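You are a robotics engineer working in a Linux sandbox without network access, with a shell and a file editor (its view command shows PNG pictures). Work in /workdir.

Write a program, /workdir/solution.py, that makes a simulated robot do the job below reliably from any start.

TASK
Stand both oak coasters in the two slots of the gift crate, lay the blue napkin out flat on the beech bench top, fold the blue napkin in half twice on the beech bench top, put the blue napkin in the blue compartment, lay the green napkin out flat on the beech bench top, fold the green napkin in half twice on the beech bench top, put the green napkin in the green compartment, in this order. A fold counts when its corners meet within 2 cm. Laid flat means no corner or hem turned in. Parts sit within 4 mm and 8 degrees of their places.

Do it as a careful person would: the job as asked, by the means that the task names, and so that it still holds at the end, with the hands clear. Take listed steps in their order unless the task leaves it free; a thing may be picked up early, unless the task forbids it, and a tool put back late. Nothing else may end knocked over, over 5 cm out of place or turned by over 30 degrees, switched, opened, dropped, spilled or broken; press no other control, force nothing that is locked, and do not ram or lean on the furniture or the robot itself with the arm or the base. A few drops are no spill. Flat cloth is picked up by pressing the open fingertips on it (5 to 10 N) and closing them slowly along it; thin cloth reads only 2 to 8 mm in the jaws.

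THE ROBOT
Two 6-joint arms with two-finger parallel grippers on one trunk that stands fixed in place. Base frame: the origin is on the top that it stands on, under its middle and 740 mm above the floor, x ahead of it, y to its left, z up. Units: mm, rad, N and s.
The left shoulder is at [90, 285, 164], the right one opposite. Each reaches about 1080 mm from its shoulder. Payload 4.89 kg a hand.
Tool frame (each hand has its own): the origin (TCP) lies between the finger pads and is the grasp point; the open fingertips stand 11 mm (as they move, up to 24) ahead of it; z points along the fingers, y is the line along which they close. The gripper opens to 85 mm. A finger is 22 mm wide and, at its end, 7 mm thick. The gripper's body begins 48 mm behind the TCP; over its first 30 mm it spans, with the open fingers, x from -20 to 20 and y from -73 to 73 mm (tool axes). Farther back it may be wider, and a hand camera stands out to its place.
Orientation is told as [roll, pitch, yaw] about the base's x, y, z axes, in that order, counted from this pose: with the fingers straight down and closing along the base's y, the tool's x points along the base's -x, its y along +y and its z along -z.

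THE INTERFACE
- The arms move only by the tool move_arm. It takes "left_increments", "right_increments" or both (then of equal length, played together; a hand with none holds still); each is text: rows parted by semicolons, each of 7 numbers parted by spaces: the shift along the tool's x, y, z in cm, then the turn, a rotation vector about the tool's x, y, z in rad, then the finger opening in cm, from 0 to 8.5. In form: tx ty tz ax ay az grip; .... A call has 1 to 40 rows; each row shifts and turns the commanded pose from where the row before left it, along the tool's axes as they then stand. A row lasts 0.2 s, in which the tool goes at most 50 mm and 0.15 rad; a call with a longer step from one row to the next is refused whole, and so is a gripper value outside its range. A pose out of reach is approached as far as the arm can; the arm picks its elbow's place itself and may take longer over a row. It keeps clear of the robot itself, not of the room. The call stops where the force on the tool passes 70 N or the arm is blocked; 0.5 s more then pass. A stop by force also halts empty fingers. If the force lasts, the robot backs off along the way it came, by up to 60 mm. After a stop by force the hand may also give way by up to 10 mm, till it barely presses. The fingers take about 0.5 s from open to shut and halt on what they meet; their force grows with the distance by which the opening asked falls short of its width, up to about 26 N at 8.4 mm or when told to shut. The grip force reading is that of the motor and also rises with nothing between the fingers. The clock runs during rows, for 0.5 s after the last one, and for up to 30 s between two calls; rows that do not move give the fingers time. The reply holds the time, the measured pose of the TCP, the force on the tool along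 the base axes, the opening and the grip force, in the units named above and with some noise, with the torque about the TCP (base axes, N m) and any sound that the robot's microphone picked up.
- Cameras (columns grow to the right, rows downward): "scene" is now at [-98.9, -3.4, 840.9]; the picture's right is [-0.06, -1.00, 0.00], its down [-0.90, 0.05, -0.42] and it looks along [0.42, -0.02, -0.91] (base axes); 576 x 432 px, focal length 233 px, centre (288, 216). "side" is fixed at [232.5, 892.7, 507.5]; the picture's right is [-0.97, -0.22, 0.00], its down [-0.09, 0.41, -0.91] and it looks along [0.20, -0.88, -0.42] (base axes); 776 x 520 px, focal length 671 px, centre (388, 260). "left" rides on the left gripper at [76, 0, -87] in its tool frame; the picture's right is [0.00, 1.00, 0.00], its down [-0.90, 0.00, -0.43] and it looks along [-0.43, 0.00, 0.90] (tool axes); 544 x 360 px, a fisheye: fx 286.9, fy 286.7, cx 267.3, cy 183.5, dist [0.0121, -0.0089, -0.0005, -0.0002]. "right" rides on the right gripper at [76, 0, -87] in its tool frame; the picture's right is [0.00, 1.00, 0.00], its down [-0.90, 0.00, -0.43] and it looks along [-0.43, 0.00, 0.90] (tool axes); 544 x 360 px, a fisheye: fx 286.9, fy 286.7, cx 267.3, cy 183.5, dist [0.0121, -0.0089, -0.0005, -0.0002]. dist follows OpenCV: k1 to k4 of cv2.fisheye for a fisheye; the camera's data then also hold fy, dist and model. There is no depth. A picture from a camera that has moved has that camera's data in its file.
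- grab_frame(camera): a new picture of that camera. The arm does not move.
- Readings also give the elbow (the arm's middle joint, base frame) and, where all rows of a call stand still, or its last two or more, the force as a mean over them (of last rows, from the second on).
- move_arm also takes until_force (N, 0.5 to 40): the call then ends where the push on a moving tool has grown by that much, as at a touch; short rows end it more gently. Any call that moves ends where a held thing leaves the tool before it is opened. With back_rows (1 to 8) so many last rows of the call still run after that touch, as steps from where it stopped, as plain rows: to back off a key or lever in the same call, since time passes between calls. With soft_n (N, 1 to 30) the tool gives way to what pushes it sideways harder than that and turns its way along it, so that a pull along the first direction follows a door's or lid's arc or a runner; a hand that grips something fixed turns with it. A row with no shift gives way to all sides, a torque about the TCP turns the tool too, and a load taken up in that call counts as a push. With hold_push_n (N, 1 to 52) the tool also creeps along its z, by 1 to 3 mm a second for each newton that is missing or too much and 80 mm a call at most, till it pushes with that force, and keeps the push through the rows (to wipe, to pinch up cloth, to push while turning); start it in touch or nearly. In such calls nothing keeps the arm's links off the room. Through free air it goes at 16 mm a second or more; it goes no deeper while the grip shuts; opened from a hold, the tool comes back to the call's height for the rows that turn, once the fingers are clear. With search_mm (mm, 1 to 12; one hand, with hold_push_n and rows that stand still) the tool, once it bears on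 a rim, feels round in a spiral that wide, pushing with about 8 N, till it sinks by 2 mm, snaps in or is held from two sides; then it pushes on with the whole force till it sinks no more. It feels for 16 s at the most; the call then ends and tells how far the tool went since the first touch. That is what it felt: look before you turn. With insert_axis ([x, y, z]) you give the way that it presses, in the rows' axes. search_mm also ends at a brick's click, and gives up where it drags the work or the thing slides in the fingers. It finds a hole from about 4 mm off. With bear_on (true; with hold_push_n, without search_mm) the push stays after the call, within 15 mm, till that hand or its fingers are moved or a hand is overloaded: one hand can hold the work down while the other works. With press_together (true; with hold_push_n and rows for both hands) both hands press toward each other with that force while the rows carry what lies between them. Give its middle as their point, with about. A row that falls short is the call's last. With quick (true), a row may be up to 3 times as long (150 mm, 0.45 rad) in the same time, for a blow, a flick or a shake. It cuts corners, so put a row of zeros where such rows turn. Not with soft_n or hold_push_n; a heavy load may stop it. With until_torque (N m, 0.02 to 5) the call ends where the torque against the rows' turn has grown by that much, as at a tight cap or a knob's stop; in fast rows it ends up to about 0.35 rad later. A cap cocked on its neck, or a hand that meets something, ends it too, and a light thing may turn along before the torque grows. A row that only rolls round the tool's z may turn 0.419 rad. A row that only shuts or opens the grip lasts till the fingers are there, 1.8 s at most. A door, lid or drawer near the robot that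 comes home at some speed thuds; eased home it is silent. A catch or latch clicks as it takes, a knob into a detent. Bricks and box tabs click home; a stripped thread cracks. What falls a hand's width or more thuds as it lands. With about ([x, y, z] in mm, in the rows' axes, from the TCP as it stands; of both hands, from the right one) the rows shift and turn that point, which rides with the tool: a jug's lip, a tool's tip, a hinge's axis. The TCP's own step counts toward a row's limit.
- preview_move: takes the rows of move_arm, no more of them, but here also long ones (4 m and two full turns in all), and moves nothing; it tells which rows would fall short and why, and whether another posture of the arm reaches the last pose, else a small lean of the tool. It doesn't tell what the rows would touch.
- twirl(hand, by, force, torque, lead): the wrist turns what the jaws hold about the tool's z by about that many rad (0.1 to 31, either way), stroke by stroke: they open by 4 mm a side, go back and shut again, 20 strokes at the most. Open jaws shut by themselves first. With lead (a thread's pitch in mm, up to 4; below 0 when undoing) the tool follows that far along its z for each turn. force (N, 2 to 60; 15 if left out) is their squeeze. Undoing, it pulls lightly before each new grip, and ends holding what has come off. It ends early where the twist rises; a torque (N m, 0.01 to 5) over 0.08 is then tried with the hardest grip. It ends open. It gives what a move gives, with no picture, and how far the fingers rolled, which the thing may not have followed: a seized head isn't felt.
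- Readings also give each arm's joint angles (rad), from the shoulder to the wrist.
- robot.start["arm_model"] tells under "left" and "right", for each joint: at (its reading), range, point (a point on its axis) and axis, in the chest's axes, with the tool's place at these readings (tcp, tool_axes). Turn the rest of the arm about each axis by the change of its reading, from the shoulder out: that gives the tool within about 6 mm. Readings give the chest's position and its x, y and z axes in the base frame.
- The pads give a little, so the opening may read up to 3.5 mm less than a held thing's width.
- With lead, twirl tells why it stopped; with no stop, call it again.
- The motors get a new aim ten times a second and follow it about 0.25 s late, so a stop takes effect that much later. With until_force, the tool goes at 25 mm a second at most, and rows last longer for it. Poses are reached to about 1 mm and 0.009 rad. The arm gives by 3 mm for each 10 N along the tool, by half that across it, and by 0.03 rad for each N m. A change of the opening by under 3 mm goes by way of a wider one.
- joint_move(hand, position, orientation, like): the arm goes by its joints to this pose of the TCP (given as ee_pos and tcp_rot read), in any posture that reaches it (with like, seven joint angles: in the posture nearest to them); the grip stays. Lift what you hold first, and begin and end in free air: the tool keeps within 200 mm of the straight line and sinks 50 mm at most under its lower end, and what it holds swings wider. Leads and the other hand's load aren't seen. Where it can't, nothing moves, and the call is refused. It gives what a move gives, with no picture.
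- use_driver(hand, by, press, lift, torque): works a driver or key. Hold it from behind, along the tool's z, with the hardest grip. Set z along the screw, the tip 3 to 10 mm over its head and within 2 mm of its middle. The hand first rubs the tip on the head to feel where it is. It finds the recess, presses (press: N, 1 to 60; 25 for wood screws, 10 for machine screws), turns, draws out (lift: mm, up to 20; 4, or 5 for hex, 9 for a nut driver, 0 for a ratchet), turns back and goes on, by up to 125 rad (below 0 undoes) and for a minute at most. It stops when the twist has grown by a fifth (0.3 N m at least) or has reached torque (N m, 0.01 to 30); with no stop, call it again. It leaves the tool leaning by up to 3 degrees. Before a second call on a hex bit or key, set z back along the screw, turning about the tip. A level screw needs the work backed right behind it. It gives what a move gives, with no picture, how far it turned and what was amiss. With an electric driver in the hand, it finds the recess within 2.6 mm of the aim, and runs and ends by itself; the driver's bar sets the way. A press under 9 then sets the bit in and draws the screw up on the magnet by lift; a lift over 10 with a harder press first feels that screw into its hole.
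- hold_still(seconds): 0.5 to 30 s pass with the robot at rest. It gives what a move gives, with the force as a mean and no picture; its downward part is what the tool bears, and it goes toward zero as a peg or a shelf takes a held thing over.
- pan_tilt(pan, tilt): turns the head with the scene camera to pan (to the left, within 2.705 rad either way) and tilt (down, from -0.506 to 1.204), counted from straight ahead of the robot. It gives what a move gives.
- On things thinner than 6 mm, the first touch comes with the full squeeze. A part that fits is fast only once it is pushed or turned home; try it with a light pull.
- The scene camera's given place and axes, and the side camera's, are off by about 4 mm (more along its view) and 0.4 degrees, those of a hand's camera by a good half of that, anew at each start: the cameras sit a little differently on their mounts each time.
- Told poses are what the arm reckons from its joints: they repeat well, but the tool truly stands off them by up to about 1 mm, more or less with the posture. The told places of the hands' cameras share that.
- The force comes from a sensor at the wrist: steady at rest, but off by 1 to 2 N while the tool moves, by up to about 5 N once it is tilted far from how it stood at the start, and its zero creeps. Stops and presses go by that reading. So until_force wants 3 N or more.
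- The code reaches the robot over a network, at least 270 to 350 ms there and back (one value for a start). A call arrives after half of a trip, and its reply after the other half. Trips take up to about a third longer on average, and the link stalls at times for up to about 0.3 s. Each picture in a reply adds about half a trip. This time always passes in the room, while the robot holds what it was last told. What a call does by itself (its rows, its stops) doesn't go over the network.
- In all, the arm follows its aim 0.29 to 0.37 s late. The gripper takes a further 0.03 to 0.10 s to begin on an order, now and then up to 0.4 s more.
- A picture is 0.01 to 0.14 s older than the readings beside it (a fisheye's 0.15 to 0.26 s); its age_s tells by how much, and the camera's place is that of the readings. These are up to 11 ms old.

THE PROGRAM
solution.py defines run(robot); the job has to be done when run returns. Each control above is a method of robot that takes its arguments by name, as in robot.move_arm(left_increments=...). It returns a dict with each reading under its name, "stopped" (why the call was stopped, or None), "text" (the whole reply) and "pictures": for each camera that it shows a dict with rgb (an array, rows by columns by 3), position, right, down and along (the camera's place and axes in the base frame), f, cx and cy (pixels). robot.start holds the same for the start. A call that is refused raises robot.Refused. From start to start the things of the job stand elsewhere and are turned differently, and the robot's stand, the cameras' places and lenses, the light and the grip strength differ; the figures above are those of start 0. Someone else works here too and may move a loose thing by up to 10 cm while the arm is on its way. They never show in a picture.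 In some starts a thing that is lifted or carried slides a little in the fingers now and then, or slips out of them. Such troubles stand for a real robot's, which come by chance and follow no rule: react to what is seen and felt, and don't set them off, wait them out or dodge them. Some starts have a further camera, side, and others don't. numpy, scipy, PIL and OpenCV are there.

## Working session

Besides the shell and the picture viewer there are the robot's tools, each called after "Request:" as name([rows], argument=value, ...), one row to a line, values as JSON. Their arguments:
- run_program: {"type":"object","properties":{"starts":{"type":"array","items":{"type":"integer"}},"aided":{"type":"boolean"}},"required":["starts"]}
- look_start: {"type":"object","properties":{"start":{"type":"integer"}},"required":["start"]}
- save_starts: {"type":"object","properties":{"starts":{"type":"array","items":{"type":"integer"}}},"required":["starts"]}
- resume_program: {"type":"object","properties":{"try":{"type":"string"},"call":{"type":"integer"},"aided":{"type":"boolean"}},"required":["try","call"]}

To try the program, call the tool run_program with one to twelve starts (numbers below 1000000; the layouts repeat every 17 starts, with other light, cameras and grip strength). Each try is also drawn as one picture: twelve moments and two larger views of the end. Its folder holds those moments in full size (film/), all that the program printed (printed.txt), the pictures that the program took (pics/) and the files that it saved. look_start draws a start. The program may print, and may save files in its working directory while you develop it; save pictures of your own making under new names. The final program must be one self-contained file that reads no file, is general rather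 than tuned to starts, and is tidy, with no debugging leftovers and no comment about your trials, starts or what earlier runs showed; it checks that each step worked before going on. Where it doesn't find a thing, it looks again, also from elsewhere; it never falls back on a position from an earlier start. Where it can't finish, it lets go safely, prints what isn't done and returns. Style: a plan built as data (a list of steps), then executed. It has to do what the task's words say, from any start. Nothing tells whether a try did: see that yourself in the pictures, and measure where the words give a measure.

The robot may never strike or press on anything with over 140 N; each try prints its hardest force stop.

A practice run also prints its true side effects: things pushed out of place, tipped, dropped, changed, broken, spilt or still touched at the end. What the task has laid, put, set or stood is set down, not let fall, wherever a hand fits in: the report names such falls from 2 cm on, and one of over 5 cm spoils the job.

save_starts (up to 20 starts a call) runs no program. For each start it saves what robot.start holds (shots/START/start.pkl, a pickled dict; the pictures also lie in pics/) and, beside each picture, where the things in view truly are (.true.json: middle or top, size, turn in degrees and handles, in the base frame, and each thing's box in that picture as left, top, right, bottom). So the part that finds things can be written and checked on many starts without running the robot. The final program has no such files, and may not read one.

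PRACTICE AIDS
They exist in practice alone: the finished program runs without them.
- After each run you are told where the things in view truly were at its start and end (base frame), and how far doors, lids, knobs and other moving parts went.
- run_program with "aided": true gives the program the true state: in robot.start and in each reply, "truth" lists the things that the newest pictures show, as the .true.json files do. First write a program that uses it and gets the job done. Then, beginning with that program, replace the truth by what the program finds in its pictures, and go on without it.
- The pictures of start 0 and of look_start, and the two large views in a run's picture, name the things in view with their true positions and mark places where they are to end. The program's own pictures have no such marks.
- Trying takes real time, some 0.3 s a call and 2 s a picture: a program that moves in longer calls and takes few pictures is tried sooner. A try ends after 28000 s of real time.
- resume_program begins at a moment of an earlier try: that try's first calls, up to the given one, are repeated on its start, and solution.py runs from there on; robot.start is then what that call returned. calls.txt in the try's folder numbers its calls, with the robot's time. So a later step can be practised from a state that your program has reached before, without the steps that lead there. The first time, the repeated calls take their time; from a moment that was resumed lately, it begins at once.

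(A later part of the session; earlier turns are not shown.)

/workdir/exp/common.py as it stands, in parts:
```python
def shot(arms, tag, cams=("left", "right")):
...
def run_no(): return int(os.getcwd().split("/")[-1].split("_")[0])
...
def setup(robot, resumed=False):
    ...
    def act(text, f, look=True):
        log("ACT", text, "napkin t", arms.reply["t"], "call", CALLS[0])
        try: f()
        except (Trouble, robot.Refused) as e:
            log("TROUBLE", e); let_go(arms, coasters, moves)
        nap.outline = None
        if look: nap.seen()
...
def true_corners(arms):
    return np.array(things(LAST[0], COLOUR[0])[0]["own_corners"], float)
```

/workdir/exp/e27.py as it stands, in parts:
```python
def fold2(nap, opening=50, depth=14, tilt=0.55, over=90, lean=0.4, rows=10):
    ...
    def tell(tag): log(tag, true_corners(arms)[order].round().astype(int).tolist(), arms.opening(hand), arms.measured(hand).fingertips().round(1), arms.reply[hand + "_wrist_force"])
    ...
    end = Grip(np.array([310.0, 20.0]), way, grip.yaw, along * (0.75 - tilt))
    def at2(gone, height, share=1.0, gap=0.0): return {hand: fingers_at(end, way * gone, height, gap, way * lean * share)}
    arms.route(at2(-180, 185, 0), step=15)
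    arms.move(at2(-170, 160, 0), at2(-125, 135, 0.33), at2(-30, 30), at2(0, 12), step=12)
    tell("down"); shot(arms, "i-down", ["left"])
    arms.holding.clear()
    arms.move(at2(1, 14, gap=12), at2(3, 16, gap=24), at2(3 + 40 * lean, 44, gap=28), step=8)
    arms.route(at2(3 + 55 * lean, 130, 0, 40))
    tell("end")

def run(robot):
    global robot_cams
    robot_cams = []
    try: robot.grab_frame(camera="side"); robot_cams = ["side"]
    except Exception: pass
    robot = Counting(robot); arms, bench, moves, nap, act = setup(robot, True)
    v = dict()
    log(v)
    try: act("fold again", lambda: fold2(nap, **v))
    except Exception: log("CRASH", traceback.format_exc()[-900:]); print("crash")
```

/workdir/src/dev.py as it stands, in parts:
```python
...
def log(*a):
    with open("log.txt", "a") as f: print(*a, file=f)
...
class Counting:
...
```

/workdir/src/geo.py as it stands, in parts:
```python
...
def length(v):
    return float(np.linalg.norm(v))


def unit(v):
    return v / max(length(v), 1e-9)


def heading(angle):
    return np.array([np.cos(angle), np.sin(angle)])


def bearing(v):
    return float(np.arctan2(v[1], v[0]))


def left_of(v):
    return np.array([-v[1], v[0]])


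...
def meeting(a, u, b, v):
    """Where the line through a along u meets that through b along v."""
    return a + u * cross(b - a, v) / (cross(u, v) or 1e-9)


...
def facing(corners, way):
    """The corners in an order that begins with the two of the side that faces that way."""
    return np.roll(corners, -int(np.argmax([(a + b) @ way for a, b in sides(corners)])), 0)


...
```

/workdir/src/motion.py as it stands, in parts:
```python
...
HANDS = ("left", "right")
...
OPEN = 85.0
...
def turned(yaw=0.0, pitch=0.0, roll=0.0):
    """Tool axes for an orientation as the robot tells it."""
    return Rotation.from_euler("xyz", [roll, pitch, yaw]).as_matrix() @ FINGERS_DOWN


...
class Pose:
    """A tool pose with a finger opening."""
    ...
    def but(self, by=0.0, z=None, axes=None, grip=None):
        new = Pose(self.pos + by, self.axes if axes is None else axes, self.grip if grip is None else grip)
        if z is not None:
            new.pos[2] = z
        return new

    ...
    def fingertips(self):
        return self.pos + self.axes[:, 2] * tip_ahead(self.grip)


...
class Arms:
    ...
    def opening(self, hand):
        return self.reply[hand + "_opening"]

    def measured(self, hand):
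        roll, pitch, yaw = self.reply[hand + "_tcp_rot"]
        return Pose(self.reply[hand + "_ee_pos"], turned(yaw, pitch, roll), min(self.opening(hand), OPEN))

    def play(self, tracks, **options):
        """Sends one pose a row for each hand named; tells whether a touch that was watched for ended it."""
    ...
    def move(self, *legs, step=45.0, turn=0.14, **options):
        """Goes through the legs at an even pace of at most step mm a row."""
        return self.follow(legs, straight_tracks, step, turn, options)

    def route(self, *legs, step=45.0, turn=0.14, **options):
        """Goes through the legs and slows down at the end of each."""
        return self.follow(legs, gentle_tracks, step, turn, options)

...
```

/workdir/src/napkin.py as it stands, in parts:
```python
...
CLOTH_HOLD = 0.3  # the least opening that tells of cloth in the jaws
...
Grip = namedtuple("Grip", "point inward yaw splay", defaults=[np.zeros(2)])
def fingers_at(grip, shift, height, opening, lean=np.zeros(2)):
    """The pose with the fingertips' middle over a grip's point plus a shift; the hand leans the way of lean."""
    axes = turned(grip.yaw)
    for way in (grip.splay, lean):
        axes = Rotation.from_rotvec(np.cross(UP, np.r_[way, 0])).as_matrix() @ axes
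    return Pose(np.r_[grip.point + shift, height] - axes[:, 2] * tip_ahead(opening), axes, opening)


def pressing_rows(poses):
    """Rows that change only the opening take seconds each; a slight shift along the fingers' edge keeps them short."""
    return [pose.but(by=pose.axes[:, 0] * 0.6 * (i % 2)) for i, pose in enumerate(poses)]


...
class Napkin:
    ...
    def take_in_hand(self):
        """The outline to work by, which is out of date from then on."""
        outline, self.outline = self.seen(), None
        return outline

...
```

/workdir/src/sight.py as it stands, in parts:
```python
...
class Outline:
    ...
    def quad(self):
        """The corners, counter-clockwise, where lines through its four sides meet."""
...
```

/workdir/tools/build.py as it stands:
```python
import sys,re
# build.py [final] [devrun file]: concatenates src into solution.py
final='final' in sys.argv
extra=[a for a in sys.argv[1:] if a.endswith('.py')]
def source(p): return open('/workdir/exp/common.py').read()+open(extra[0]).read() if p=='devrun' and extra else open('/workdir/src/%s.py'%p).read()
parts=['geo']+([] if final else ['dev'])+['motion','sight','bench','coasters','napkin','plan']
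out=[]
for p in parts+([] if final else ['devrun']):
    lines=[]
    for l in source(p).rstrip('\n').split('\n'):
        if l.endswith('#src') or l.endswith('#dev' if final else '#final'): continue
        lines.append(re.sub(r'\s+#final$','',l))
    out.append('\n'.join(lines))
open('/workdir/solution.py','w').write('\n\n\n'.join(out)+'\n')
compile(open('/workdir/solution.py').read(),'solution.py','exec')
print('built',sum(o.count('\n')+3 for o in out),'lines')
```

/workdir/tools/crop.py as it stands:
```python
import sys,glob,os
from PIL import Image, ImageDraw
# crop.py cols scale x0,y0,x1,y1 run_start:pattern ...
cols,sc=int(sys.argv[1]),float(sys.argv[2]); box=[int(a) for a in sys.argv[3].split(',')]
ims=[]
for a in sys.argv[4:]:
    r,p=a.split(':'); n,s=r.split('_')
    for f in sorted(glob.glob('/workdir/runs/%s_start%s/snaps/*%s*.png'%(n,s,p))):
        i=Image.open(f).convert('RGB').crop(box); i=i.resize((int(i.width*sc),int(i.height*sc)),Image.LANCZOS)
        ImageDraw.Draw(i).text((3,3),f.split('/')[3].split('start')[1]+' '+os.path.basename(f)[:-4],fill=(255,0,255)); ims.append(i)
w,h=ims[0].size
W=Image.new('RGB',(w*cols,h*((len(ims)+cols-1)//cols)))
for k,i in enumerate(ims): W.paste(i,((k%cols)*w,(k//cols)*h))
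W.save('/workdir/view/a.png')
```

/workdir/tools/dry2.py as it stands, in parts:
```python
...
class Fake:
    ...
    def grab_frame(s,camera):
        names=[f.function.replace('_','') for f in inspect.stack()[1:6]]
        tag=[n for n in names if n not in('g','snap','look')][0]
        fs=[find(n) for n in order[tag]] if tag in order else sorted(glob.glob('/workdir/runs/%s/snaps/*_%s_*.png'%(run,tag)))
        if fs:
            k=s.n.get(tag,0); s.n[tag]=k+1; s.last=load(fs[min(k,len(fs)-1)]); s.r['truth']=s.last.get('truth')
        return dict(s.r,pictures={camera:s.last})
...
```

View /workdir/view/a.png

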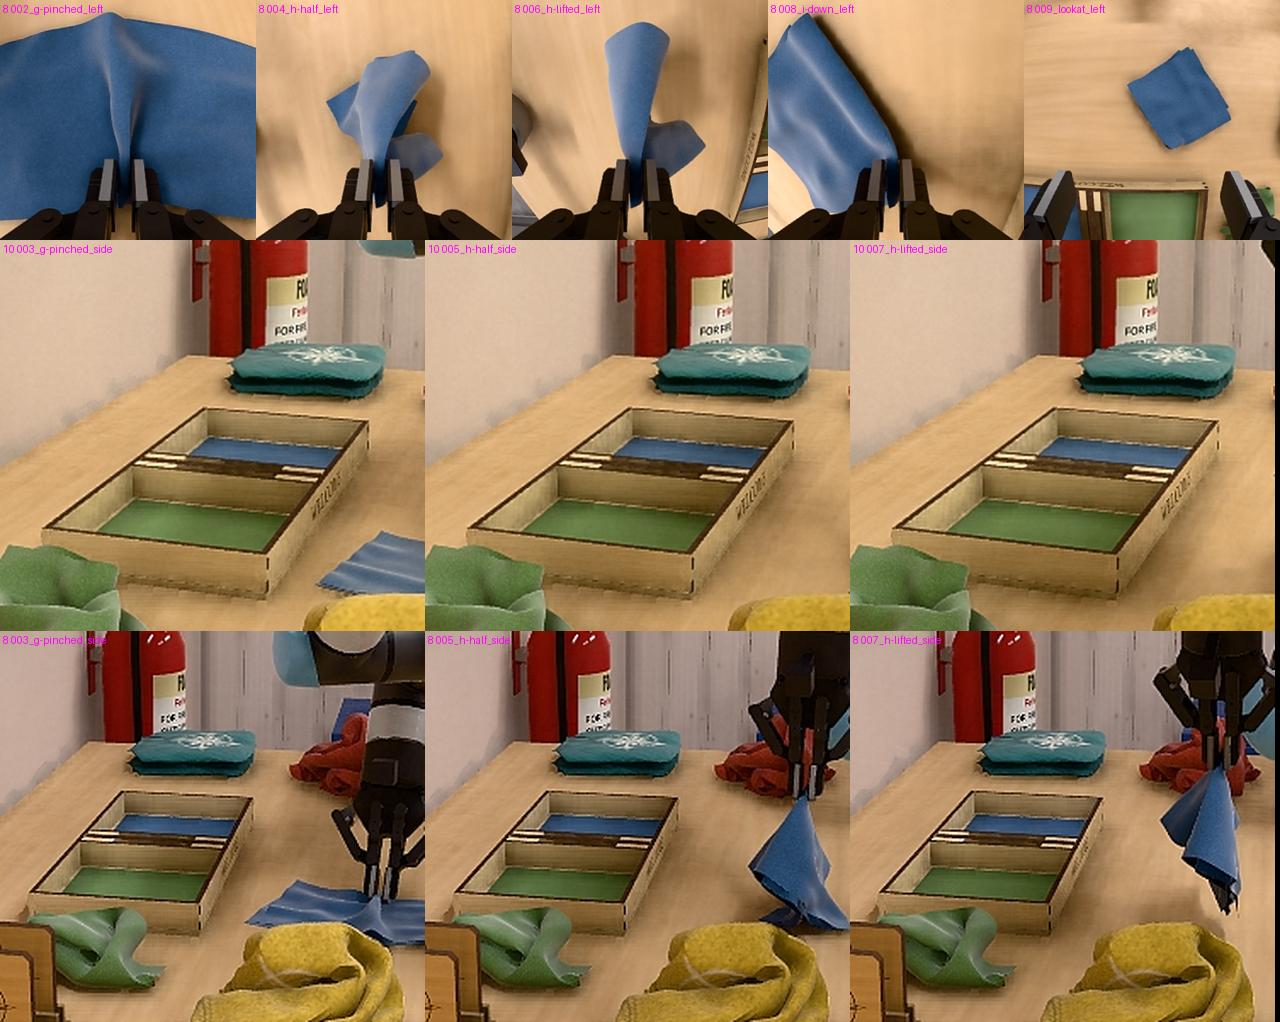

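```bash
cd /workdir
python3 - <<'EOF'
s=open('/workdir/exp/e27.py').read()
s=s.replace('    v = dict()\n','    v = [dict(opening=36, depth=7), dict(opening=50, depth=5), dict(opening=36, depth=14, over=50)][(run_no() - 32) // 2 % 3]\n')
s=s.replace('    tell("end")','    tell("end"); c = true_corners(arms); log("GAP %.0f" % max(length(p - q) for p in c for q in c))')
s=s.replace('''    try: robot.grab_frame(camera="side"); robot_cams = ["side"]
    except Exception: pass
''','')
open('/workdir/exp/e27.py','w').write(s)
EOF
python3 tools/build.py exp/e27.py
```

```text
built 1429 lines
```

Request:
resume_program(try="018_start8", call=87, aided=true)

```text
start 8: the program ran to its end; ended at 265 s after 17 calls; force stops 0; side effects: none; picture: runs/032_start8/film.png
truly, at the start (base frame, mm): oak coaster middle [510.0, 307.0, 53.0], turned 0.0 degrees; oak coaster middle [510.0, 363.0, 53.0], turned 0.0 degrees; blue napkin middle [455.0, -378.0, 21.0], its own corners [[453.0, -402.0, 1.0], [529.0, -397.0, 2.0], [520.0, -364.0, 9.0], [360.0, -345.0, 1.0]], 23% lying open; beech bench top top [325.0, -125.0, 0.0], turned -90.0 degrees; blue compartment top [475.0, -233.0, 6.0], turned 0.0 degrees; green napkin middle [479.0, 170.0, 22.0], its own corners [[479.0, 156.0, 2.0], [544.0, 190.0, 21.0], [539.0, 153.0, 41.0], [401.0, 160.0, 3.0]], 17% lying open; green compartment top [475.0, -17.0, 6.0], turned 0.0 degrees; light switch rocker middle [735.0, 200.0, 403.0], turned to 7.0 degrees (shut -7.0, open 7.0); folded teal t-shirt middle [522.0, -616.0, 30.0], turned -89.0 degrees; folded teal t-shirt middle [525.0, -614.0, 10.0], turned -91.0 degrees; plywood gift crate middle [475.0, -125.0, 18.0], turned 0.0 degrees; red t-shirt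 middle [270.0, -551.0, 34.0], its own corners (two of the hem, then the upper outer ends) [[357.0, -586.0, 2.0], [258.0, -459.0, 2.0], [233.0, -534.0, 1.0], [309.0, -637.0, 1.0]], the middle of its top edge [200.0, -597.0, 10.0], 21% lying open; coaster holder middle [510.0, 335.0, 12.0], turned 0.0 degrees
truly, at the end (base frame, mm): oak coaster middle [510.0, 307.0, 53.0], turned 0.0 degrees; oak coaster middle [510.0, 363.0, 53.0], turned 0.0 degrees; blue napkin middle [239.0, 27.0, 3.0], its own corners [[152.0, 39.0, 2.0], [155.0, 47.0, 7.0], [166.0, 45.0, 1.0], [152.0, 42.0, 1.0]], 27% lying open; beech bench top top [325.0, -125.0, 0.0], turned -90.0 degrees; blue compartment top [475.0, -233.0, 6.0], turned 0.0 degrees; green napkin middle [479.0, 170.0, 22.0], its own corners [[479.0, 156.0, 2.0], [544.0, 190.0, 21.0], [539.0, 153.0, 41.0], [401.0, 160.0, 3.0]], 17% lying open; green compartment top [475.0, -17.0, 6.0], turned 0.0 degrees; plywood gift crate middle [475.0, -125.0, 18.0], turned 0.0 degrees; red t-shirt middle [270.0, -551.0, 34.0], its own corners (two of the hem, then the upper outer ends) [[357.0, -586.0, 2.0], [258.0, -459.0, 2.0], [233.0, -534.0, 1.0], [309.0, -637.0, 1.0]], the middle of its top edge [200.0, -597.0, 10.0], 21% lying open; yellow t-shirt middle [270.0, 300.0, 33.0], its own corners (two of the hem, then the upper outer ends) [[306.0, 387.0, 2.0], [179.0, 286.0, 2.0], [253.0, 263.0, 1.0], [357.0, 339.0, 1.0]], the middle of its top edge [317.0, 230.0, 10.0], 21% lying open
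truly, parts that move: light switch rocker turns from -7 (shut) to 7 (open) degrees: 7 at the start, 7 to 7 on the way, 7 at the end
```

Request:
resume_program(try="018_start10", call=87, aided=true)

```text
start 10: the program ran to its end; ended at 293 s after 17 calls; force stops 0; side effects: none; picture: runs/033_start10/film.png
truly, at the start (base frame, mm): oak coaster middle [592.0, 317.0, 53.0], turned -8.0 degrees; oak coaster middle [600.0, 372.0, 53.0], turned -8.0 degrees; blue napkin middle [455.0, -379.0, 21.0], its own corners [[453.0, -402.0, 1.0], [528.0, -397.0, 2.0], [520.0, -364.0, 9.0], [360.0, -345.0, 1.0]], 23% lying open; beech bench top top [325.0, -125.0, 0.0], turned -90.0 degrees; blue compartment top [475.0, -233.0, 6.0], turned 0.0 degrees; green napkin middle [494.0, 185.0, 22.0], its own corners [[496.0, 163.0, 4.0], [580.0, 159.0, 1.0], [552.0, 153.0, 52.0], [403.0, 256.0, 1.0]], 22% lying open; green compartment top [475.0, -17.0, 6.0], turned 0.0 degrees; light switch rocker middle [736.0, 200.0, 403.0], turned to 7.0 degrees (shut -7.0, open 7.0); plywood gift crate middle [475.0, -125.0, 18.0], turned 0.0 degrees; coaster holder middle [596.0, 344.0, 12.0], turned -8.0 degrees; yellow t-shirt middle [271.0, 300.0, 33.0], its own corners (two of the hem, then the upper outer ends) [[306.0, 387.0, 2.0], [179.0, 286.0, 2.0], [253.0, 263.0, 1.0], [357.0, 339.0, 1.0]], the middle of its top edge [317.0, 229.0, 10.0], 21% lying open
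truly, at the end (base frame, mm): oak coaster middle [592.0, 317.0, 53.0], turned -8.0 degrees; oak coaster middle [600.0, 372.0, 53.0], turned -8.0 degrees; blue napkin middle [245.0, 15.0, 13.0], its own corners [[187.0, 22.0, 1.0], [171.0, 58.0, 1.0], [157.0, -11.0, 3.0], [204.0, 10.0, 3.0]], 24% lying open; beech bench top top [325.0, -125.0, 0.0], turned -90.0 degrees; blue compartment top [475.0, -233.0, 6.0], turned 0.0 degrees; green napkin middle [494.0, 185.0, 22.0], its own corners [[496.0, 163.0, 4.0], [580.0, 159.0, 1.0], [552.0, 153.0, 52.0], [403.0, 256.0, 1.0]], 22% lying open; green compartment top [475.0, -17.0, 6.0], turned 0.0 degrees; plywood gift crate middle [475.0, -125.0, 18.0], turned 0.0 degrees; red t-shirt middle [270.0, -551.0, 34.0], its own corners (two of the hem, then the upper outer ends) [[357.0, -586.0, 2.0], [258.0, -459.0, 2.0], [233.0, -534.0, 1.0], [309.0, -637.0, 1.0]], the middle of its top edge [200.0, -597.0, 10.0], 21% lying open; yellow t-shirt middle [271.0, 300.0, 33.0], its own corners (two of the hem, then the upper outer ends) [[306.0, 387.0, 2.0], [179.0, 286.0, 2.0], [253.0, 263.0, 1.0], [357.0, 339.0, 1.0]], the middle of its top edge [317.0, 229.0, 10.0], 21% lying open
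truly, parts that move: light switch rocker turns from -7 (shut) to 7 (open) degrees: 7 at the start, 7 to 7 on the way, 7 at the end
```

Request:
resume_program(try="018_start8", call=87, aided=true)

```text
start 8: the program ran to its end; ended at 237 s after 10 calls; force stops 0; side effects: none; picture: runs/034_start8/film.png
truly, at the start (base frame, mm): oak coaster middle [510.0, 307.0, 53.0], turned 0.0 degrees; oak coaster middle [510.0, 363.0, 53.0], turned 0.0 degrees; blue napkin middle [455.0, -378.0, 21.0], its own corners [[453.0, -402.0, 1.0], [529.0, -397.0, 2.0], [520.0, -364.0, 9.0], [360.0, -345.0, 1.0]], 23% lying open; beech bench top top [325.0, -125.0, 0.0], turned -90.0 degrees; blue compartment top [475.0, -233.0, 6.0], turned 0.0 degrees; green napkin middle [479.0, 170.0, 22.0], its own corners [[479.0, 156.0, 2.0], [544.0, 190.0, 21.0], [539.0, 153.0, 41.0], [401.0, 160.0, 3.0]], 17% lying open; green compartment top [475.0, -17.0, 6.0], turned 0.0 degrees; light switch rocker middle [735.0, 200.0, 403.0], turned to 7.0 degrees (shut -7.0, open 7.0); folded teal t-shirt middle [522.0, -616.0, 30.0], turned -89.0 degrees; folded teal t-shirt middle [525.0, -614.0, 10.0], turned -91.0 degrees; plywood gift crate middle [475.0, -125.0, 18.0], turned 0.0 degrees; red t-shirt middle [270.0, -551.0, 34.0], its own corners (two of the hem, then the upper outer ends) [[357.0, -586.0, 2.0], [258.0, -459.0, 2.0], [233.0, -534.0, 1.0], [309.0, -637.0, 1.0]], the middle of its top edge [200.0, -597.0, 10.0], 21% lying open; coaster holder middle [510.0, 335.0, 12.0], turned 0.0 degrees
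truly, at the end (base frame, mm): oak coaster middle [510.0, 307.0, 53.0], turned 0.0 degrees; oak coaster middle [510.0, 363.0, 53.0], turned 0.0 degrees; blue napkin middle [212.0, 1.0, 2.0], its own corners [[97.0, 75.0, 1.0], [92.0, 76.0, 3.0], [342.0, 46.0, 1.0], [348.0, 44.0, 1.0]], 50% lying open; beech bench top top [325.0, -125.0, 0.0], turned -90.0 degrees; blue compartment top [475.0, -233.0, 6.0], turned 0.0 degrees; green napkin middle [479.0, 170.0, 22.0], its own corners [[479.0, 156.0, 2.0], [544.0, 190.0, 21.0], [539.0, 153.0, 41.0], [401.0, 160.0, 3.0]], 17% lying open; green compartment top [475.0, -17.0, 6.0], turned 0.0 degrees; plywood gift crate middle [475.0, -125.0, 18.0], turned 0.0 degrees; red t-shirt middle [270.0, -551.0, 34.0], its own corners (two of the hem, then the upper outer ends) [[357.0, -586.0, 2.0], [258.0, -459.0, 2.0], [233.0, -534.0, 1.0], [309.0, -637.0, 1.0]], the middle of its top edge [200.0, -597.0, 10.0], 21% lying open; yellow t-shirt middle [270.0, 300.0, 33.0], its own corners (two of the hem, then the upper outer ends) [[306.0, 387.0, 2.0], [179.0, 286.0, 2.0], [253.0, 263.0, 1.0], [357.0, 339.0, 1.0]], the middle of its top edge [317.0, 230.0, 10.0], 21% lying open
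truly, parts that move: light switch rocker turns from -7 (shut) to 7 (open) degrees: 7 at the start, 7 to 7 on the way, 7 at the end
```

Request:
resume_program(try="018_start10", call=87, aided=true)

```text
start 10: the program ran to its end; ended at 297 s after 17 calls; force stops 0; side effects: none; picture: runs/035_start10/film.png
truly, at the start (base frame, mm): oak coaster middle [592.0, 317.0, 53.0], turned -8.0 degrees; oak coaster middle [600.0, 372.0, 53.0], turned -8.0 degrees; blue napkin middle [455.0, -379.0, 21.0], its own corners [[453.0, -402.0, 1.0], [528.0, -397.0, 2.0], [520.0, -364.0, 9.0], [360.0, -345.0, 1.0]], 23% lying open; beech bench top top [325.0, -125.0, 0.0], turned -90.0 degrees; blue compartment top [475.0, -233.0, 6.0], turned 0.0 degrees; green napkin middle [494.0, 185.0, 22.0], its own corners [[496.0, 163.0, 4.0], [580.0, 159.0, 1.0], [552.0, 153.0, 52.0], [403.0, 256.0, 1.0]], 22% lying open; green compartment top [475.0, -17.0, 6.0], turned 0.0 degrees; light switch rocker middle [736.0, 200.0, 403.0], turned to 7.0 degrees (shut -7.0, open 7.0); plywood gift crate middle [475.0, -125.0, 18.0], turned 0.0 degrees; coaster holder middle [596.0, 344.0, 12.0], turned -8.0 degrees; yellow t-shirt middle [271.0, 300.0, 33.0], its own corners (two of the hem, then the upper outer ends) [[306.0, 387.0, 2.0], [179.0, 286.0, 2.0], [253.0, 263.0, 1.0], [357.0, 339.0, 1.0]], the middle of its top edge [317.0, 229.0, 10.0], 21% lying open
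truly, at the end (base frame, mm): oak coaster middle [592.0, 317.0, 53.0], turned -8.0 degrees; oak coaster middle [600.0, 372.0, 53.0], turned -8.0 degrees; blue napkin middle [241.0, 21.0, 3.0], its own corners [[162.0, 31.0, 8.0], [167.0, 36.0, 12.0], [165.0, 30.0, 13.0], [164.0, 18.0, 1.0]], 29% lying open; beech bench top top [325.0, -125.0, 0.0], turned -90.0 degrees; blue compartment top [475.0, -233.0, 6.0], turned 0.0 degrees; green napkin middle [494.0, 185.0, 22.0], its own corners [[496.0, 163.0, 4.0], [580.0, 159.0, 1.0], [552.0, 153.0, 52.0], [403.0, 256.0, 1.0]], 22% lying open; green compartment top [475.0, -17.0, 6.0], turned 0.0 degrees; plywood gift crate middle [475.0, -125.0, 18.0], turned 0.0 degrees; red t-shirt middle [270.0, -551.0, 34.0], its own corners (two of the hem, then the upper outer ends) [[357.0, -586.0, 2.0], [258.0, -459.0, 2.0], [233.0, -534.0, 1.0], [309.0, -637.0, 1.0]], the middle of its top edge [200.0, -597.0, 10.0], 21% lying open; yellow t-shirt middle [271.0, 300.0, 33.0], its own corners (two of the hem, then the upper outer ends) [[306.0, 387.0, 2.0], [179.0, 286.0, 2.0], [253.0, 263.0, 1.0], [357.0, 339.0, 1.0]], the middle of its top edge [317.0, 229.0, 10.0], 21% lying open
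truly, parts that move: light switch rocker turns from -7 (shut) to 7 (open) degrees: 7 at the start, 7 to 7 on the way, 7 at the end
```

Request:
resume_program(try="018_start8", call=87, aided=true)

```text
start 8: the program ran to its end; ended at 265 s after 17 calls; force stops 0; side effects: none; picture: runs/036_start8/film.png
truly, at the start (base frame, mm): oak coaster middle [510.0, 307.0, 53.0], turned 0.0 degrees; oak coaster middle [510.0, 363.0, 53.0], turned 0.0 degrees; blue napkin middle [455.0, -378.0, 21.0], its own corners [[453.0, -402.0, 1.0], [529.0, -397.0, 2.0], [520.0, -364.0, 9.0], [360.0, -345.0, 1.0]], 23% lying open; beech bench top top [325.0, -125.0, 0.0], turned -90.0 degrees; blue compartment top [475.0, -233.0, 6.0], turned 0.0 degrees; green napkin middle [479.0, 170.0, 22.0], its own corners [[479.0, 156.0, 2.0], [544.0, 190.0, 21.0], [539.0, 153.0, 41.0], [401.0, 160.0, 3.0]], 17% lying open; green compartment top [475.0, -17.0, 6.0], turned 0.0 degrees; light switch rocker middle [735.0, 200.0, 403.0], turned to 7.0 degrees (shut -7.0, open 7.0); folded teal t-shirt middle [522.0, -616.0, 30.0], turned -89.0 degrees; folded teal t-shirt middle [525.0, -614.0, 10.0], turned -91.0 degrees; plywood gift crate middle [475.0, -125.0, 18.0], turned 0.0 degrees; red t-shirt middle [270.0, -551.0, 34.0], its own corners (two of the hem, then the upper outer ends) [[357.0, -586.0, 2.0], [258.0, -459.0, 2.0], [233.0, -534.0, 1.0], [309.0, -637.0, 1.0]], the middle of its top edge [200.0, -597.0, 10.0], 21% lying open; coaster holder middle [510.0, 335.0, 12.0], turned 0.0 degrees
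truly, at the end (base frame, mm): oak coaster middle [510.0, 307.0, 53.0], turned 0.0 degrees; oak coaster middle [510.0, 363.0, 53.0], turned 0.0 degrees; blue napkin middle [244.0, 24.0, 3.0], its own corners [[158.0, 35.0, 3.0], [161.0, 45.0, 6.0], [169.0, 47.0, 1.0], [158.0, 42.0, 2.0]], 27% lying open; beech bench top top [325.0, -125.0, 0.0], turned -90.0 degrees; blue compartment top [475.0, -233.0, 6.0], turned 0.0 degrees; green napkin middle [479.0, 170.0, 22.0], its own corners [[479.0, 156.0, 2.0], [544.0, 190.0, 21.0], [539.0, 153.0, 41.0], [401.0, 160.0, 3.0]], 17% lying open; green compartment top [475.0, -17.0, 6.0], turned 0.0 degrees; plywood gift crate middle [475.0, -125.0, 18.0], turned 0.0 degrees; red t-shirt middle [270.0, -551.0, 34.0], its own corners (two of the hem, then the upper outer ends) [[357.0, -586.0, 2.0], [258.0, -459.0, 2.0], [233.0, -534.0, 1.0], [309.0, -637.0, 1.0]], the middle of its top edge [200.0, -597.0, 10.0], 21% lying open; yellow t-shirt middle [270.0, 300.0, 33.0], its own corners (two of the hem, then the upper outer ends) [[306.0, 387.0, 2.0], [179.0, 286.0, 2.0], [253.0, 263.0, 1.0], [357.0, 339.0, 1.0]], the middle of its top edge [317.0, 230.0, 10.0], 21% lying open
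truly, parts that move: light switch rocker turns from -7 (shut) to 7 (open) degrees: 7 at the start, 7 to 7 on the way, 7 at the end
```

Request:
resume_program(try="018_start10", call=87, aided=true)

```text
start 10: the program ran to its end; ended at 296 s after 17 calls; force stops 0; side effects: none; picture: runs/037_start10/film.png
truly, at the start (base frame, mm): oak coaster middle [592.0, 317.0, 53.0], turned -8.0 degrees; oak coaster middle [600.0, 372.0, 53.0], turned -8.0 degrees; blue napkin middle [455.0, -379.0, 21.0], its own corners [[453.0, -402.0, 1.0], [528.0, -397.0, 2.0], [520.0, -364.0, 9.0], [360.0, -345.0, 1.0]], 23% lying open; beech bench top top [325.0, -125.0, 0.0], turned -90.0 degrees; blue compartment top [475.0, -233.0, 6.0], turned 0.0 degrees; green napkin middle [494.0, 185.0, 22.0], its own corners [[496.0, 163.0, 4.0], [580.0, 159.0, 1.0], [552.0, 153.0, 52.0], [403.0, 256.0, 1.0]], 22% lying open; green compartment top [475.0, -17.0, 6.0], turned 0.0 degrees; light switch rocker middle [736.0, 200.0, 403.0], turned to 7.0 degrees (shut -7.0, open 7.0); plywood gift crate middle [475.0, -125.0, 18.0], turned 0.0 degrees; coaster holder middle [596.0, 344.0, 12.0], turned -8.0 degrees; yellow t-shirt middle [271.0, 300.0, 33.0], its own corners (two of the hem, then the upper outer ends) [[306.0, 387.0, 2.0], [179.0, 286.0, 2.0], [253.0, 263.0, 1.0], [357.0, 339.0, 1.0]], the middle of its top edge [317.0, 229.0, 10.0], 21% lying open
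truly, at the end (base frame, mm): oak coaster middle [592.0, 317.0, 53.0], turned -8.0 degrees; oak coaster middle [600.0, 372.0, 53.0], turned -8.0 degrees; blue napkin middle [239.0, 8.0, 5.0], its own corners [[162.0, 16.0, 6.0], [164.0, 15.0, 14.0], [160.0, -5.0, 16.0], [172.0, 2.0, 1.0]], 27% lying open; beech bench top top [325.0, -125.0, 0.0], turned -90.0 degrees; blue compartment top [475.0, -233.0, 6.0], turned 0.0 degrees; green napkin middle [494.0, 185.0, 22.0], its own corners [[496.0, 163.0, 4.0], [580.0, 159.0, 1.0], [552.0, 153.0, 52.0], [403.0, 256.0, 1.0]], 22% lying open; green compartment top [475.0, -17.0, 6.0], turned 0.0 degrees; plywood gift crate middle [475.0, -125.0, 18.0], turned 0.0 degrees; red t-shirt middle [270.0, -551.0, 34.0], its own corners (two of the hem, then the upper outer ends) [[357.0, -586.0, 2.0], [258.0, -459.0, 2.0], [233.0, -534.0, 1.0], [309.0, -637.0, 1.0]], the middle of its top edge [200.0, -597.0, 10.0], 21% lying open; yellow t-shirt middle [271.0, 300.0, 33.0], its own corners (two of the hem, then the upper outer ends) [[306.0, 387.0, 2.0], [179.0, 286.0, 2.0], [253.0, 263.0, 1.0], [357.0, 339.0, 1.0]], the middle of its top edge [317.0, 229.0, 10.0], 21% lying open
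truly, parts that move: light switch rocker turns from -7 (shut) to 7 (open) degrees: 7 at the start, 7 to 7 on the way, 7 at the end
```

```bash
cd /workdir; for d in runs/03[2-7]*; do echo $d; grep -E "^(\{|pinched|lifted|end|GAP|TROUBLE|ASTRAY|CRASH)" $d/log.txt | cut -c1-100; done; python3 tools/crop.py 8 0.5 110,20,430,320 032_8:[ghi]-*left 033_10:[ghi]-*left 034_8:[ghi]-*left 035_10:[ghi]-*left 036_8:[ghi]-*left 037_10:[ghi]-*left
```

```text
runs/032_start8
{'opening': 36, 'depth': 7}
pinched [[95, 62, 1], [91, 60, 3], [341, 35, 1], [347, 32, 1]] 2.8 [208.  -46.7   6.9] [1.9, 1.0, 3.
lifted [[213, 38, 18], [208, 47, 19], [230, 45, 20], [213, 42, 17]] 2.8 [219.9  42.4 180.4] [-1.1, 0
end [[152, 39, 2], [155, 47, 7], [166, 45, 1], [152, 42, 1]] 40.0 [335.   17.2 129.9] [-1.2, 0.3, -0
GAP 15
runs/033_start10
{'opening': 36, 'depth': 7}
pinched [[104, 45, 1], [106, 40, 2], [361, 39, 2], [355, 36, 4]] 1.9 [223.7 -42.6   6.9] [0.6, -0.6,
lifted [[207, 11, 25], [198, 65, 36], [263, 36, 19], [263, 43, 25]] 1.9 [224.3  47.5 179.9] [-0.1, 0
end [[157, -11, 3], [171, 58, 1], [204, 10, 3], [187, 22, 1]] 40.4 [333.6  19.4 130.3] [-0.3, 0.0, -
GAP 70
runs/034_start8
{'opening': 50, 'depth': 5}
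pinched [[97, 75, 1], [92, 76, 3], [342, 46, 1], [348, 44, 1]] 0.0 [208.  -47.8   7.9] [1.8, -0.2, 0
TROUBLE the left hand lost its hold
runs/035_start10
{'opening': 50, 'depth': 5}
pinched [[106, 44, 1], [102, 41, 2], [361, 39, 2], [357, 37, 4]] 1.9 [223.2 -44.7   7. ] [0.6, -0.4,
lifted [[222, 48, 27], [218, 51, 29], [237, 45, 7], [237, 46, 10]] 1.9 [225.4  45.1 180.3] [-0.6, -0
end [[165, 30, 13], [167, 36, 12], [164, 18, 1], [162, 31, 8]] 40.0 [334.6  19.9 129.5] [-0.1, 0.5, 
GAP 21
runs/036_start8
{'opening': 36, 'depth': 14, 'over': 50}
pinched [[96, 62, 1], [91, 60, 3], [341, 36, 1], [347, 33, 1]] 2.8 [209.  -39.1   6.7] [2.0, -0.2, 0
lifted [[212, -5, 24], [211, 7, 25], [233, 8, 26], [215, 3, 22]] 2.8 [214.4   9.3 180.4] [-1.2, 0.5,
end [[158, 35, 3], [161, 45, 6], [169, 47, 1], [158, 42, 2]] 40.0 [334.2  17.3 130. ] [-1.2, 0.3, -0
GAP 16
runs/037_start10
{'opening': 36, 'depth': 14, 'over': 50}
pinched [[103, 48, 1], [102, 44, 2], [360, 46, 2], [352, 41, 4]] 2.9 [223.1 -35.2   6.8] [-0.1, 0.2,
lifted [[229, -11, 28], [222, 3, 33], [244, 4, 10], [244, 4, 14]] 1.6 [224.3  14.4 180.1] [0.1, 0.7,
end [[160, -5, 16], [164, 15, 14], [172, 2, 1], [162, 16, 6]] 40.0 [334.1  20.4 129.3] [0.2, 0.2, -0
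GAP 23
```

View /workdir/view/a.png

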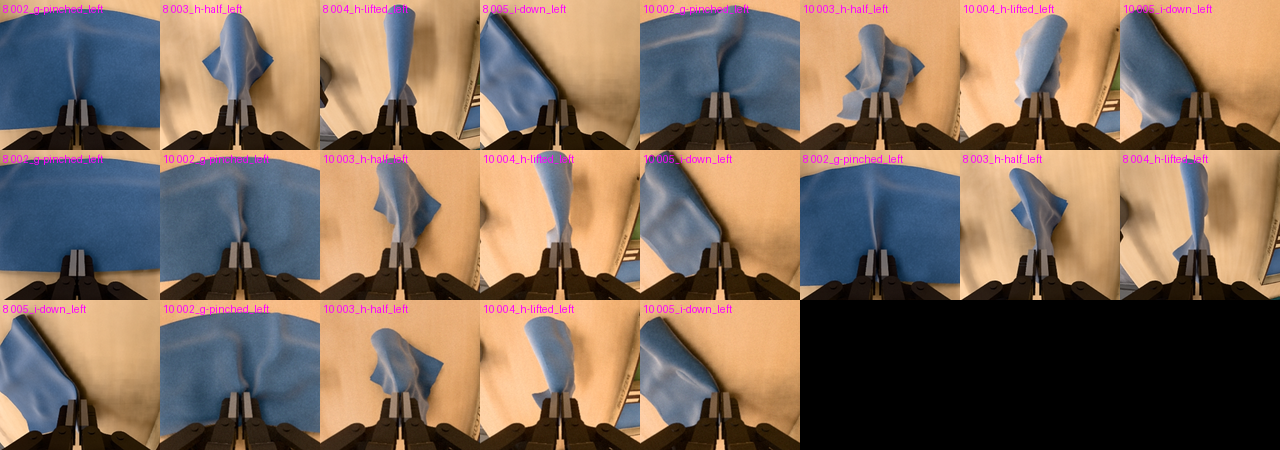

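```bash
cd /workdir
cat > exp/e38.py <<'EOF'
def fold2(nap, opening=40, depth=10, tilt=0.55, over=70, lean=0.0, rows=10, press=4, even=0.7, guide=0):
    arms, moves, hand = nap.arms, nap.moves, "right"
    a, b, c, d = facing(nap.take_in_hand().quad(), heading(0))   # a far right, b far left, c near left, d near right
    left = (b + c) / 2
    right = (a + d) / 2
    right = right + even * (meeting(left, left_of(unit(b - c)), a, unit(d - a)) - right)
    along = unit(left - right); way = -left_of(along)
    grips = {"right": Grip(right + (depth + 11 * np.cos(tilt)) * along, way, bearing(along)), "left": Grip(left - 22 * along, way, bearing(-along))}
    low = {"right": 11 * np.sin(tilt), "left": 0.0}; leans = {"right": -along * tilt, "left": 0 * along}
    def at(h, z, gap=opening): return fingers_at(grips[h], 0, z + low[h], gap, leans[h])
    c0 = true_corners(arms)
    order = sorted(range(4), key=lambda i: (c0[i, 0] > 220, c0[i, 2]))
    def tell(tag): log(tag, true_corners(arms)[order].round().astype(int).tolist(), [arms.opening(h) for h in HANDS], arms.measured(hand).fingertips().round(1))
    tell("before")
    arms.route(*[{h: at(h, z) for h in HANDS} for z in (125, 18)])
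    arms.move({h: at(h, 3.5) for h in HANDS}, step=4)
    gaps = [opening] * 7 + list(np.linspace(opening, 0, rows)) + [0, 0]
    arms.play({h: pressing_rows([at(h, 3.5, g) for g in gaps]) for h in HANDS}, hold_push_n=press)
    tell("pinched"); shot(arms, "g-pinched", ["left"])
    arms.holding = {hand: CLOTH_HOLD}
    arms.move({"left": at("left", 8, 8)}, {"left": at("left", 14, 18)}, {"left": at("left", 45, 22)}, step=10)
    arms.route({"left": at("left", 130, 22).but(by=[0, 60, 0])}, {"left": Pose([235, 250, 200], turned(-np.pi / 2, -0.7), OPEN)})
    grip = grips[hand]
    def up(part): return fingers_at(grip, along * over * (1 - np.cos(part * np.pi / 2)), low[hand] + 185 * np.sin(part * np.pi / 2), 0, -along * (tilt - 0.75 * part))
    arms.move(*[{hand: up(p)} for p in np.linspace(0.1, 0.5, 5)], step=14)
    shot(arms, "h-half", ["left"])
    arms.move(*[{hand: up(p)} for p in np.linspace(0.6, 1, 5)], step=14)
    tell("lifted"); shot(arms, "h-lifted", ["left"])
    end = Grip(np.array([320.0, 10.0]), way, grip.yaw, along * (0.75 - tilt))
    def at2(gone, height, share=1.0, gap=0.0): return {hand: fingers_at(end, way * gone, height, gap, way * lean * share)}
    arms.route(at2(-200, 185, 0), step=15)
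    arms.move(at2(-150, 158, 0), at2(-105, 130, 0.33), at2(-25, 35), at2(0, 14), step=12)
    tell("down"); shot(arms, "i-down", ["left"])
    arms.holding.clear()
    arms.move(at2(1, 16, gap=12), at2(2, 20, gap=22), at2(2 + 40 * lean, 50, gap=26), step=8)
    arms.route(at2(3 + 55 * lean, 130, 0, 40))
    tell("end"); c = true_corners(arms); log("GAP %.0f" % max(length(p - q) for p in c for q in c)); shot(arms, "j-end", ["left"])

def run(robot):
    robot = Counting(robot); arms, bench, moves, nap, act = setup(robot, True)
    v = dict()
    log(v)
    try: act("fold again", lambda: fold2(nap, **v))
    except Exception: log("CRASH", traceback.format_exc()[-900:]); print("crash")
EOF
python3 tools/build.py exp/e38.py; N=38 python3 tools/dry2.py 8 018_start8 lookat=27,30 first=27
```

```text
built 1431 lines
ACT fold again napkin t 0.0 call 0
```

Request:
resume_program(try="018_start10", call=87, aided=true)

```text
start 10: the program ran to its end; ended at 275 s after 11 calls; force stops 0; side effects: none; picture: runs/038_start10/film.png
truly, at the start (base frame, mm): oak coaster middle [592.0, 317.0, 53.0], turned -8.0 degrees; oak coaster middle [600.0, 372.0, 53.0], turned -8.0 degrees; blue napkin middle [455.0, -379.0, 21.0], its own corners [[453.0, -402.0, 1.0], [528.0, -397.0, 2.0], [520.0, -364.0, 9.0], [360.0, -345.0, 1.0]], 23% lying open; beech bench top top [325.0, -125.0, 0.0], turned -90.0 degrees; blue compartment top [475.0, -233.0, 6.0], turned 0.0 degrees; green napkin middle [494.0, 185.0, 22.0], its own corners [[496.0, 163.0, 4.0], [580.0, 159.0, 1.0], [552.0, 153.0, 52.0], [403.0, 256.0, 1.0]], 22% lying open; green compartment top [475.0, -17.0, 6.0], turned 0.0 degrees; light switch rocker middle [736.0, 200.0, 403.0],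 turned to 7.0 degrees (shut -7.0, open 7.0); plywood gift crate middle [475.0, -125.0, 18.0], turned 0.0 degrees; coaster holder middle [596.0, 344.0, 12.0], turned -8.0 degrees; yellow t-shirt middle [271.0, 300.0, 33.0], its own corners (two of the hem, then the upper outer ends) [[306.0, 387.0, 2.0], [179.0, 286.0, 2.0], [253.0, 263.0, 1.0], [357.0, 339.0, 1.0]], the middle of its top edge [317.0, 229.0, 10.0], 21% lying open
truly, at the end (base frame, mm): oak coaster middle [592.0, 317.0, 53.0], turned -8.0 degrees; oak coaster middle [600.0, 372.0, 53.0], turned -8.0 degrees; blue napkin middle [229.0, -4.0, 3.0], its own corners [[349.0, 51.0, 3.0], [105.0, 50.0, 2.0], [109.0, 54.0, 1.0], [359.0, 50.0, 2.0]], 47% lying open; beech bench top top [325.0, -125.0, 0.0], turned -90.0 degrees; blue compartment top [475.0, -233.0, 6.0], turned 0.0 degrees; green napkin middle [494.0, 185.0, 22.0], its own corners [[496.0, 163.0, 4.0], [580.0, 159.0, 1.0], [552.0, 153.0, 52.0], [403.0, 256.0, 1.0]], 22% lying open; green compartment top [475.0, -17.0, 6.0], turned 0.0 degrees; plywood gift crate middle [475.0, -125.0, 18.0], turned 0.0 degrees; red t-shirt middle [270.0, -551.0, 34.0], its own corners (two of the hem, then the upper outer ends) [[357.0, -586.0, 2.0], [258.0, -459.0, 2.0], [233.0, -534.0, 1.0], [309.0, -637.0, 1.0]], the middle of its top edge [200.0, -597.0, 10.0], 21% lying open; yellow t-shirt middle [271.0, 300.0, 33.0], its own corners (two of the hem, then the upper outer ends) [[306.0, 387.0, 2.0], [179.0, 286.0, 2.0], [253.0, 263.0, 1.0], [357.0, 339.0, 1.0]], the middle of its top edge [317.0, 229.0, 10.0], 21% lying open
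truly, parts that move: light switch rocker turns from -7 (shut) to 7 (open) degrees: 7 at the start, 7 to 7 on the way, 7 at the end
```

```bash
cd /workdir; d=$(ls -d runs/* | tail -1); echo $d; cat $d/log.txt | cut -c1-220; n=$(basename $d | sed 's/_start/_/'); python3 tools/crop.py 3 1.2 100,20,440,340 $n:[ghij]-*left $n:007_lookat
```

```text
runs/038_start10
{}
ACT fold again napkin t 241.5 call 0
seen area 0.49 quad [[99, -58], [347, -61], [354, 62], [98, 63]] sides [248. 123. 256. 122.] dents [1. 5. 5. 4.] t 243.3  TRUE [([[358,56,3],[99,60,2],[105,60,1],[361,56,2]],0.51,9.0)]
before [[105, 60, 1], [99, 60, 2], [361, 56, 2], [358, 56, 3]] [85.2, 85.2] [ 330.2 -290.1  288.6]
pinched [[120, 60, 1], [118, 56, 2], [350, 58, 2], [341, 58, 3]] [2.9, 4.3] [225.5 -39.3   7.1]
STOP stopped in row 11 (left hand): the arm was blocked (arm near the robot's body); the commanded pose is now the measured one
TROUBLE stopped in row 11 (left hand): the arm was blocked (arm near the robot's body); the commanded pose is now the measured one
seen area 0.46 quad [[103, 57], [108, -63], [338, -61], [352, 58]] sides [120. 230. 120. 249.] dents [6. 8. 8. 8.] t 274.4  TRUE [([[349,51,3],[105,50,2],[109,54,1],[359,50,2]],0.47,18.0)]
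```

View /workdir/view/a.png

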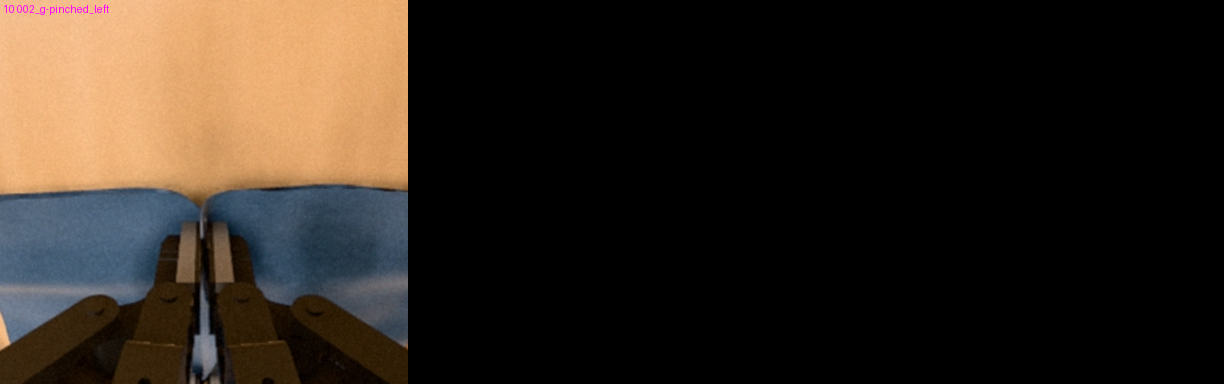

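```bash
cd /workdir; sed -i 's/{"left": Pose(\[235, 250, 200\], turned(-np.pi \/ 2, -0.7), OPEN)})/{"left": Pose([330, 190, 230], turned(-1.7, -0.5), OPEN)})/' exp/e38.py; python3 tools/build.py exp/e38.py; N=38 python3 tools/dry2.py 8 018_start8 lookat=27,30 first=27
```

```text
built 1431 lines
ACT fold again napkin t 0.0 call 0
```

Request:
resume_program(try="018_start10", call=87, aided=true)

```text
start 10: the program ran to its end; ended at 291 s after 20 calls; force stops 0; side effects: none; picture: runs/039_start10/film.png
truly, at the start (base frame, mm): oak coaster middle [592.0, 317.0, 53.0], turned -8.0 degrees; oak coaster middle [600.0, 372.0, 53.0], turned -8.0 degrees; blue napkin middle [455.0, -379.0, 21.0], its own corners [[453.0, -402.0, 1.0], [528.0, -397.0, 2.0], [520.0, -364.0, 9.0], [360.0, -345.0, 1.0]], 23% lying open; beech bench top top [325.0, -125.0, 0.0], turned -90.0 degrees; blue compartment top [475.0, -233.0, 6.0], turned 0.0 degrees; green napkin middle [494.0, 185.0, 22.0], its own corners [[496.0, 163.0, 4.0], [580.0, 159.0, 1.0], [552.0, 153.0, 52.0], [403.0, 256.0, 1.0]], 22% lying open; green compartment top [475.0, -17.0, 6.0], turned 0.0 degrees; light switch rocker middle [736.0, 200.0, 403.0], turned to 7.0 degrees (shut -7.0, open 7.0); plywood gift crate middle [475.0, -125.0, 18.0], turned 0.0 degrees; coaster holder middle [596.0, 344.0, 12.0], turned -8.0 degrees; yellow t-shirt middle [271.0, 300.0, 33.0], its own corners (two of the hem, then the upper outer ends) [[306.0, 387.0, 2.0], [179.0, 286.0, 2.0], [253.0, 263.0, 1.0], [357.0, 339.0, 1.0]], the middle of its top edge [317.0, 229.0, 10.0], 21% lying open
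truly, at the end (base frame, mm): oak coaster middle [592.0, 317.0, 53.0], turned -8.0 degrees; oak coaster middle [600.0, 372.0, 53.0], turned -8.0 degrees; blue napkin middle [254.0, -11.0, 13.0], its own corners [[185.0, -38.0, 12.0], [178.0, -3.0, 1.0], [178.0, -20.0, 4.0], [183.0, -61.0, 6.0]], 22% lying open; beech bench top top [325.0, -125.0, 0.0], turned -90.0 degrees; blue compartment top [475.0, -233.0, 6.0], turned 0.0 degrees; green napkin middle [494.0, 185.0, 22.0], its own corners [[496.0, 163.0, 4.0], [580.0, 159.0, 1.0], [552.0, 153.0, 52.0], [403.0, 256.0, 1.0]], 22% lying open; green compartment top [475.0, -17.0, 6.0], turned 0.0 degrees; plywood gift crate middle [475.0, -125.0, 18.0], turned 0.0 degrees; red t-shirt middle [270.0, -551.0, 34.0], its own corners (two of the hem, then the upper outer ends) [[357.0, -586.0, 2.0], [258.0, -459.0, 2.0], [233.0, -534.0, 1.0], [309.0, -637.0, 1.0]], the middle of its top edge [200.0, -597.0, 10.0], 21% lying open; yellow t-shirt middle [271.0, 300.0, 33.0], its own corners (two of the hem, then the upper outer ends) [[306.0, 387.0, 2.0], [179.0, 286.0, 2.0], [253.0, 263.0, 1.0], [357.0, 339.0, 1.0]], the middle of its top edge [317.0, 229.0, 10.0], 21% lying open
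truly, parts that move: light switch rocker turns from -7 (shut) to 7 (open) degrees: 7 at the start, 7 to 7 on the way, 7 at the end
```

```bash
cd /workdir; d=$(ls -d runs/* | tail -1); echo $d; cat $d/log.txt | cut -c1-220; n=$(basename $d | sed 's/_start/_/'); python3 tools/crop.py 3 0.8 0,0,544,360 $n:[ghij]-*left $n:007_lookat
```

```text
runs/039_start10
{}
ACT fold again napkin t 241.5 call 0
seen area 0.49 quad [[99, -58], [347, -61], [354, 62], [98, 63]] sides [248. 123. 256. 122.] dents [1. 5. 5. 4.] t 243.3  TRUE [([[358,56,3],[99,60,2],[105,60,1],[361,56,2]],0.51,9.0)]
before [[105, 60, 1], [99, 60, 2], [361, 56, 2], [358, 56, 3]] [85.2, 85.2] [ 330.2 -290.1  288.6]
pinched [[115, 52, 1], [111, 51, 2], [350, 62, 2], [341, 63, 3]] [1.9, 1.6] [225.2 -40.4   6.4]
lifted [[200, -1, 40], [197, 6, 42], [241, -5, 23], [225, 0, 24]] [85.2, 1.6] [225.7  29.8 189.7]
down [[179, -20, 4], [179, -3, 1], [183, -60, 7], [185, -38, 12]] [85.2, 1.6] [319.6   9.6  12.7]
end [[178, -20, 4], [178, -3, 1], [183, -61, 6], [185, -38, 12]] [85.2, 39.6] [322.5   9.9 128.5]
GAP 58
seen area 0.21 quad [[163, -31], [257, -81], [332, -2], [234, 71]] sides [107. 109. 122. 124.] dents [19.  2.  9. 19.] t 289.9  TRUE [([[185,-38,12],[178,-3,1],[178,-20,4],[183,-61,6]],0.22,29.0)]
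```

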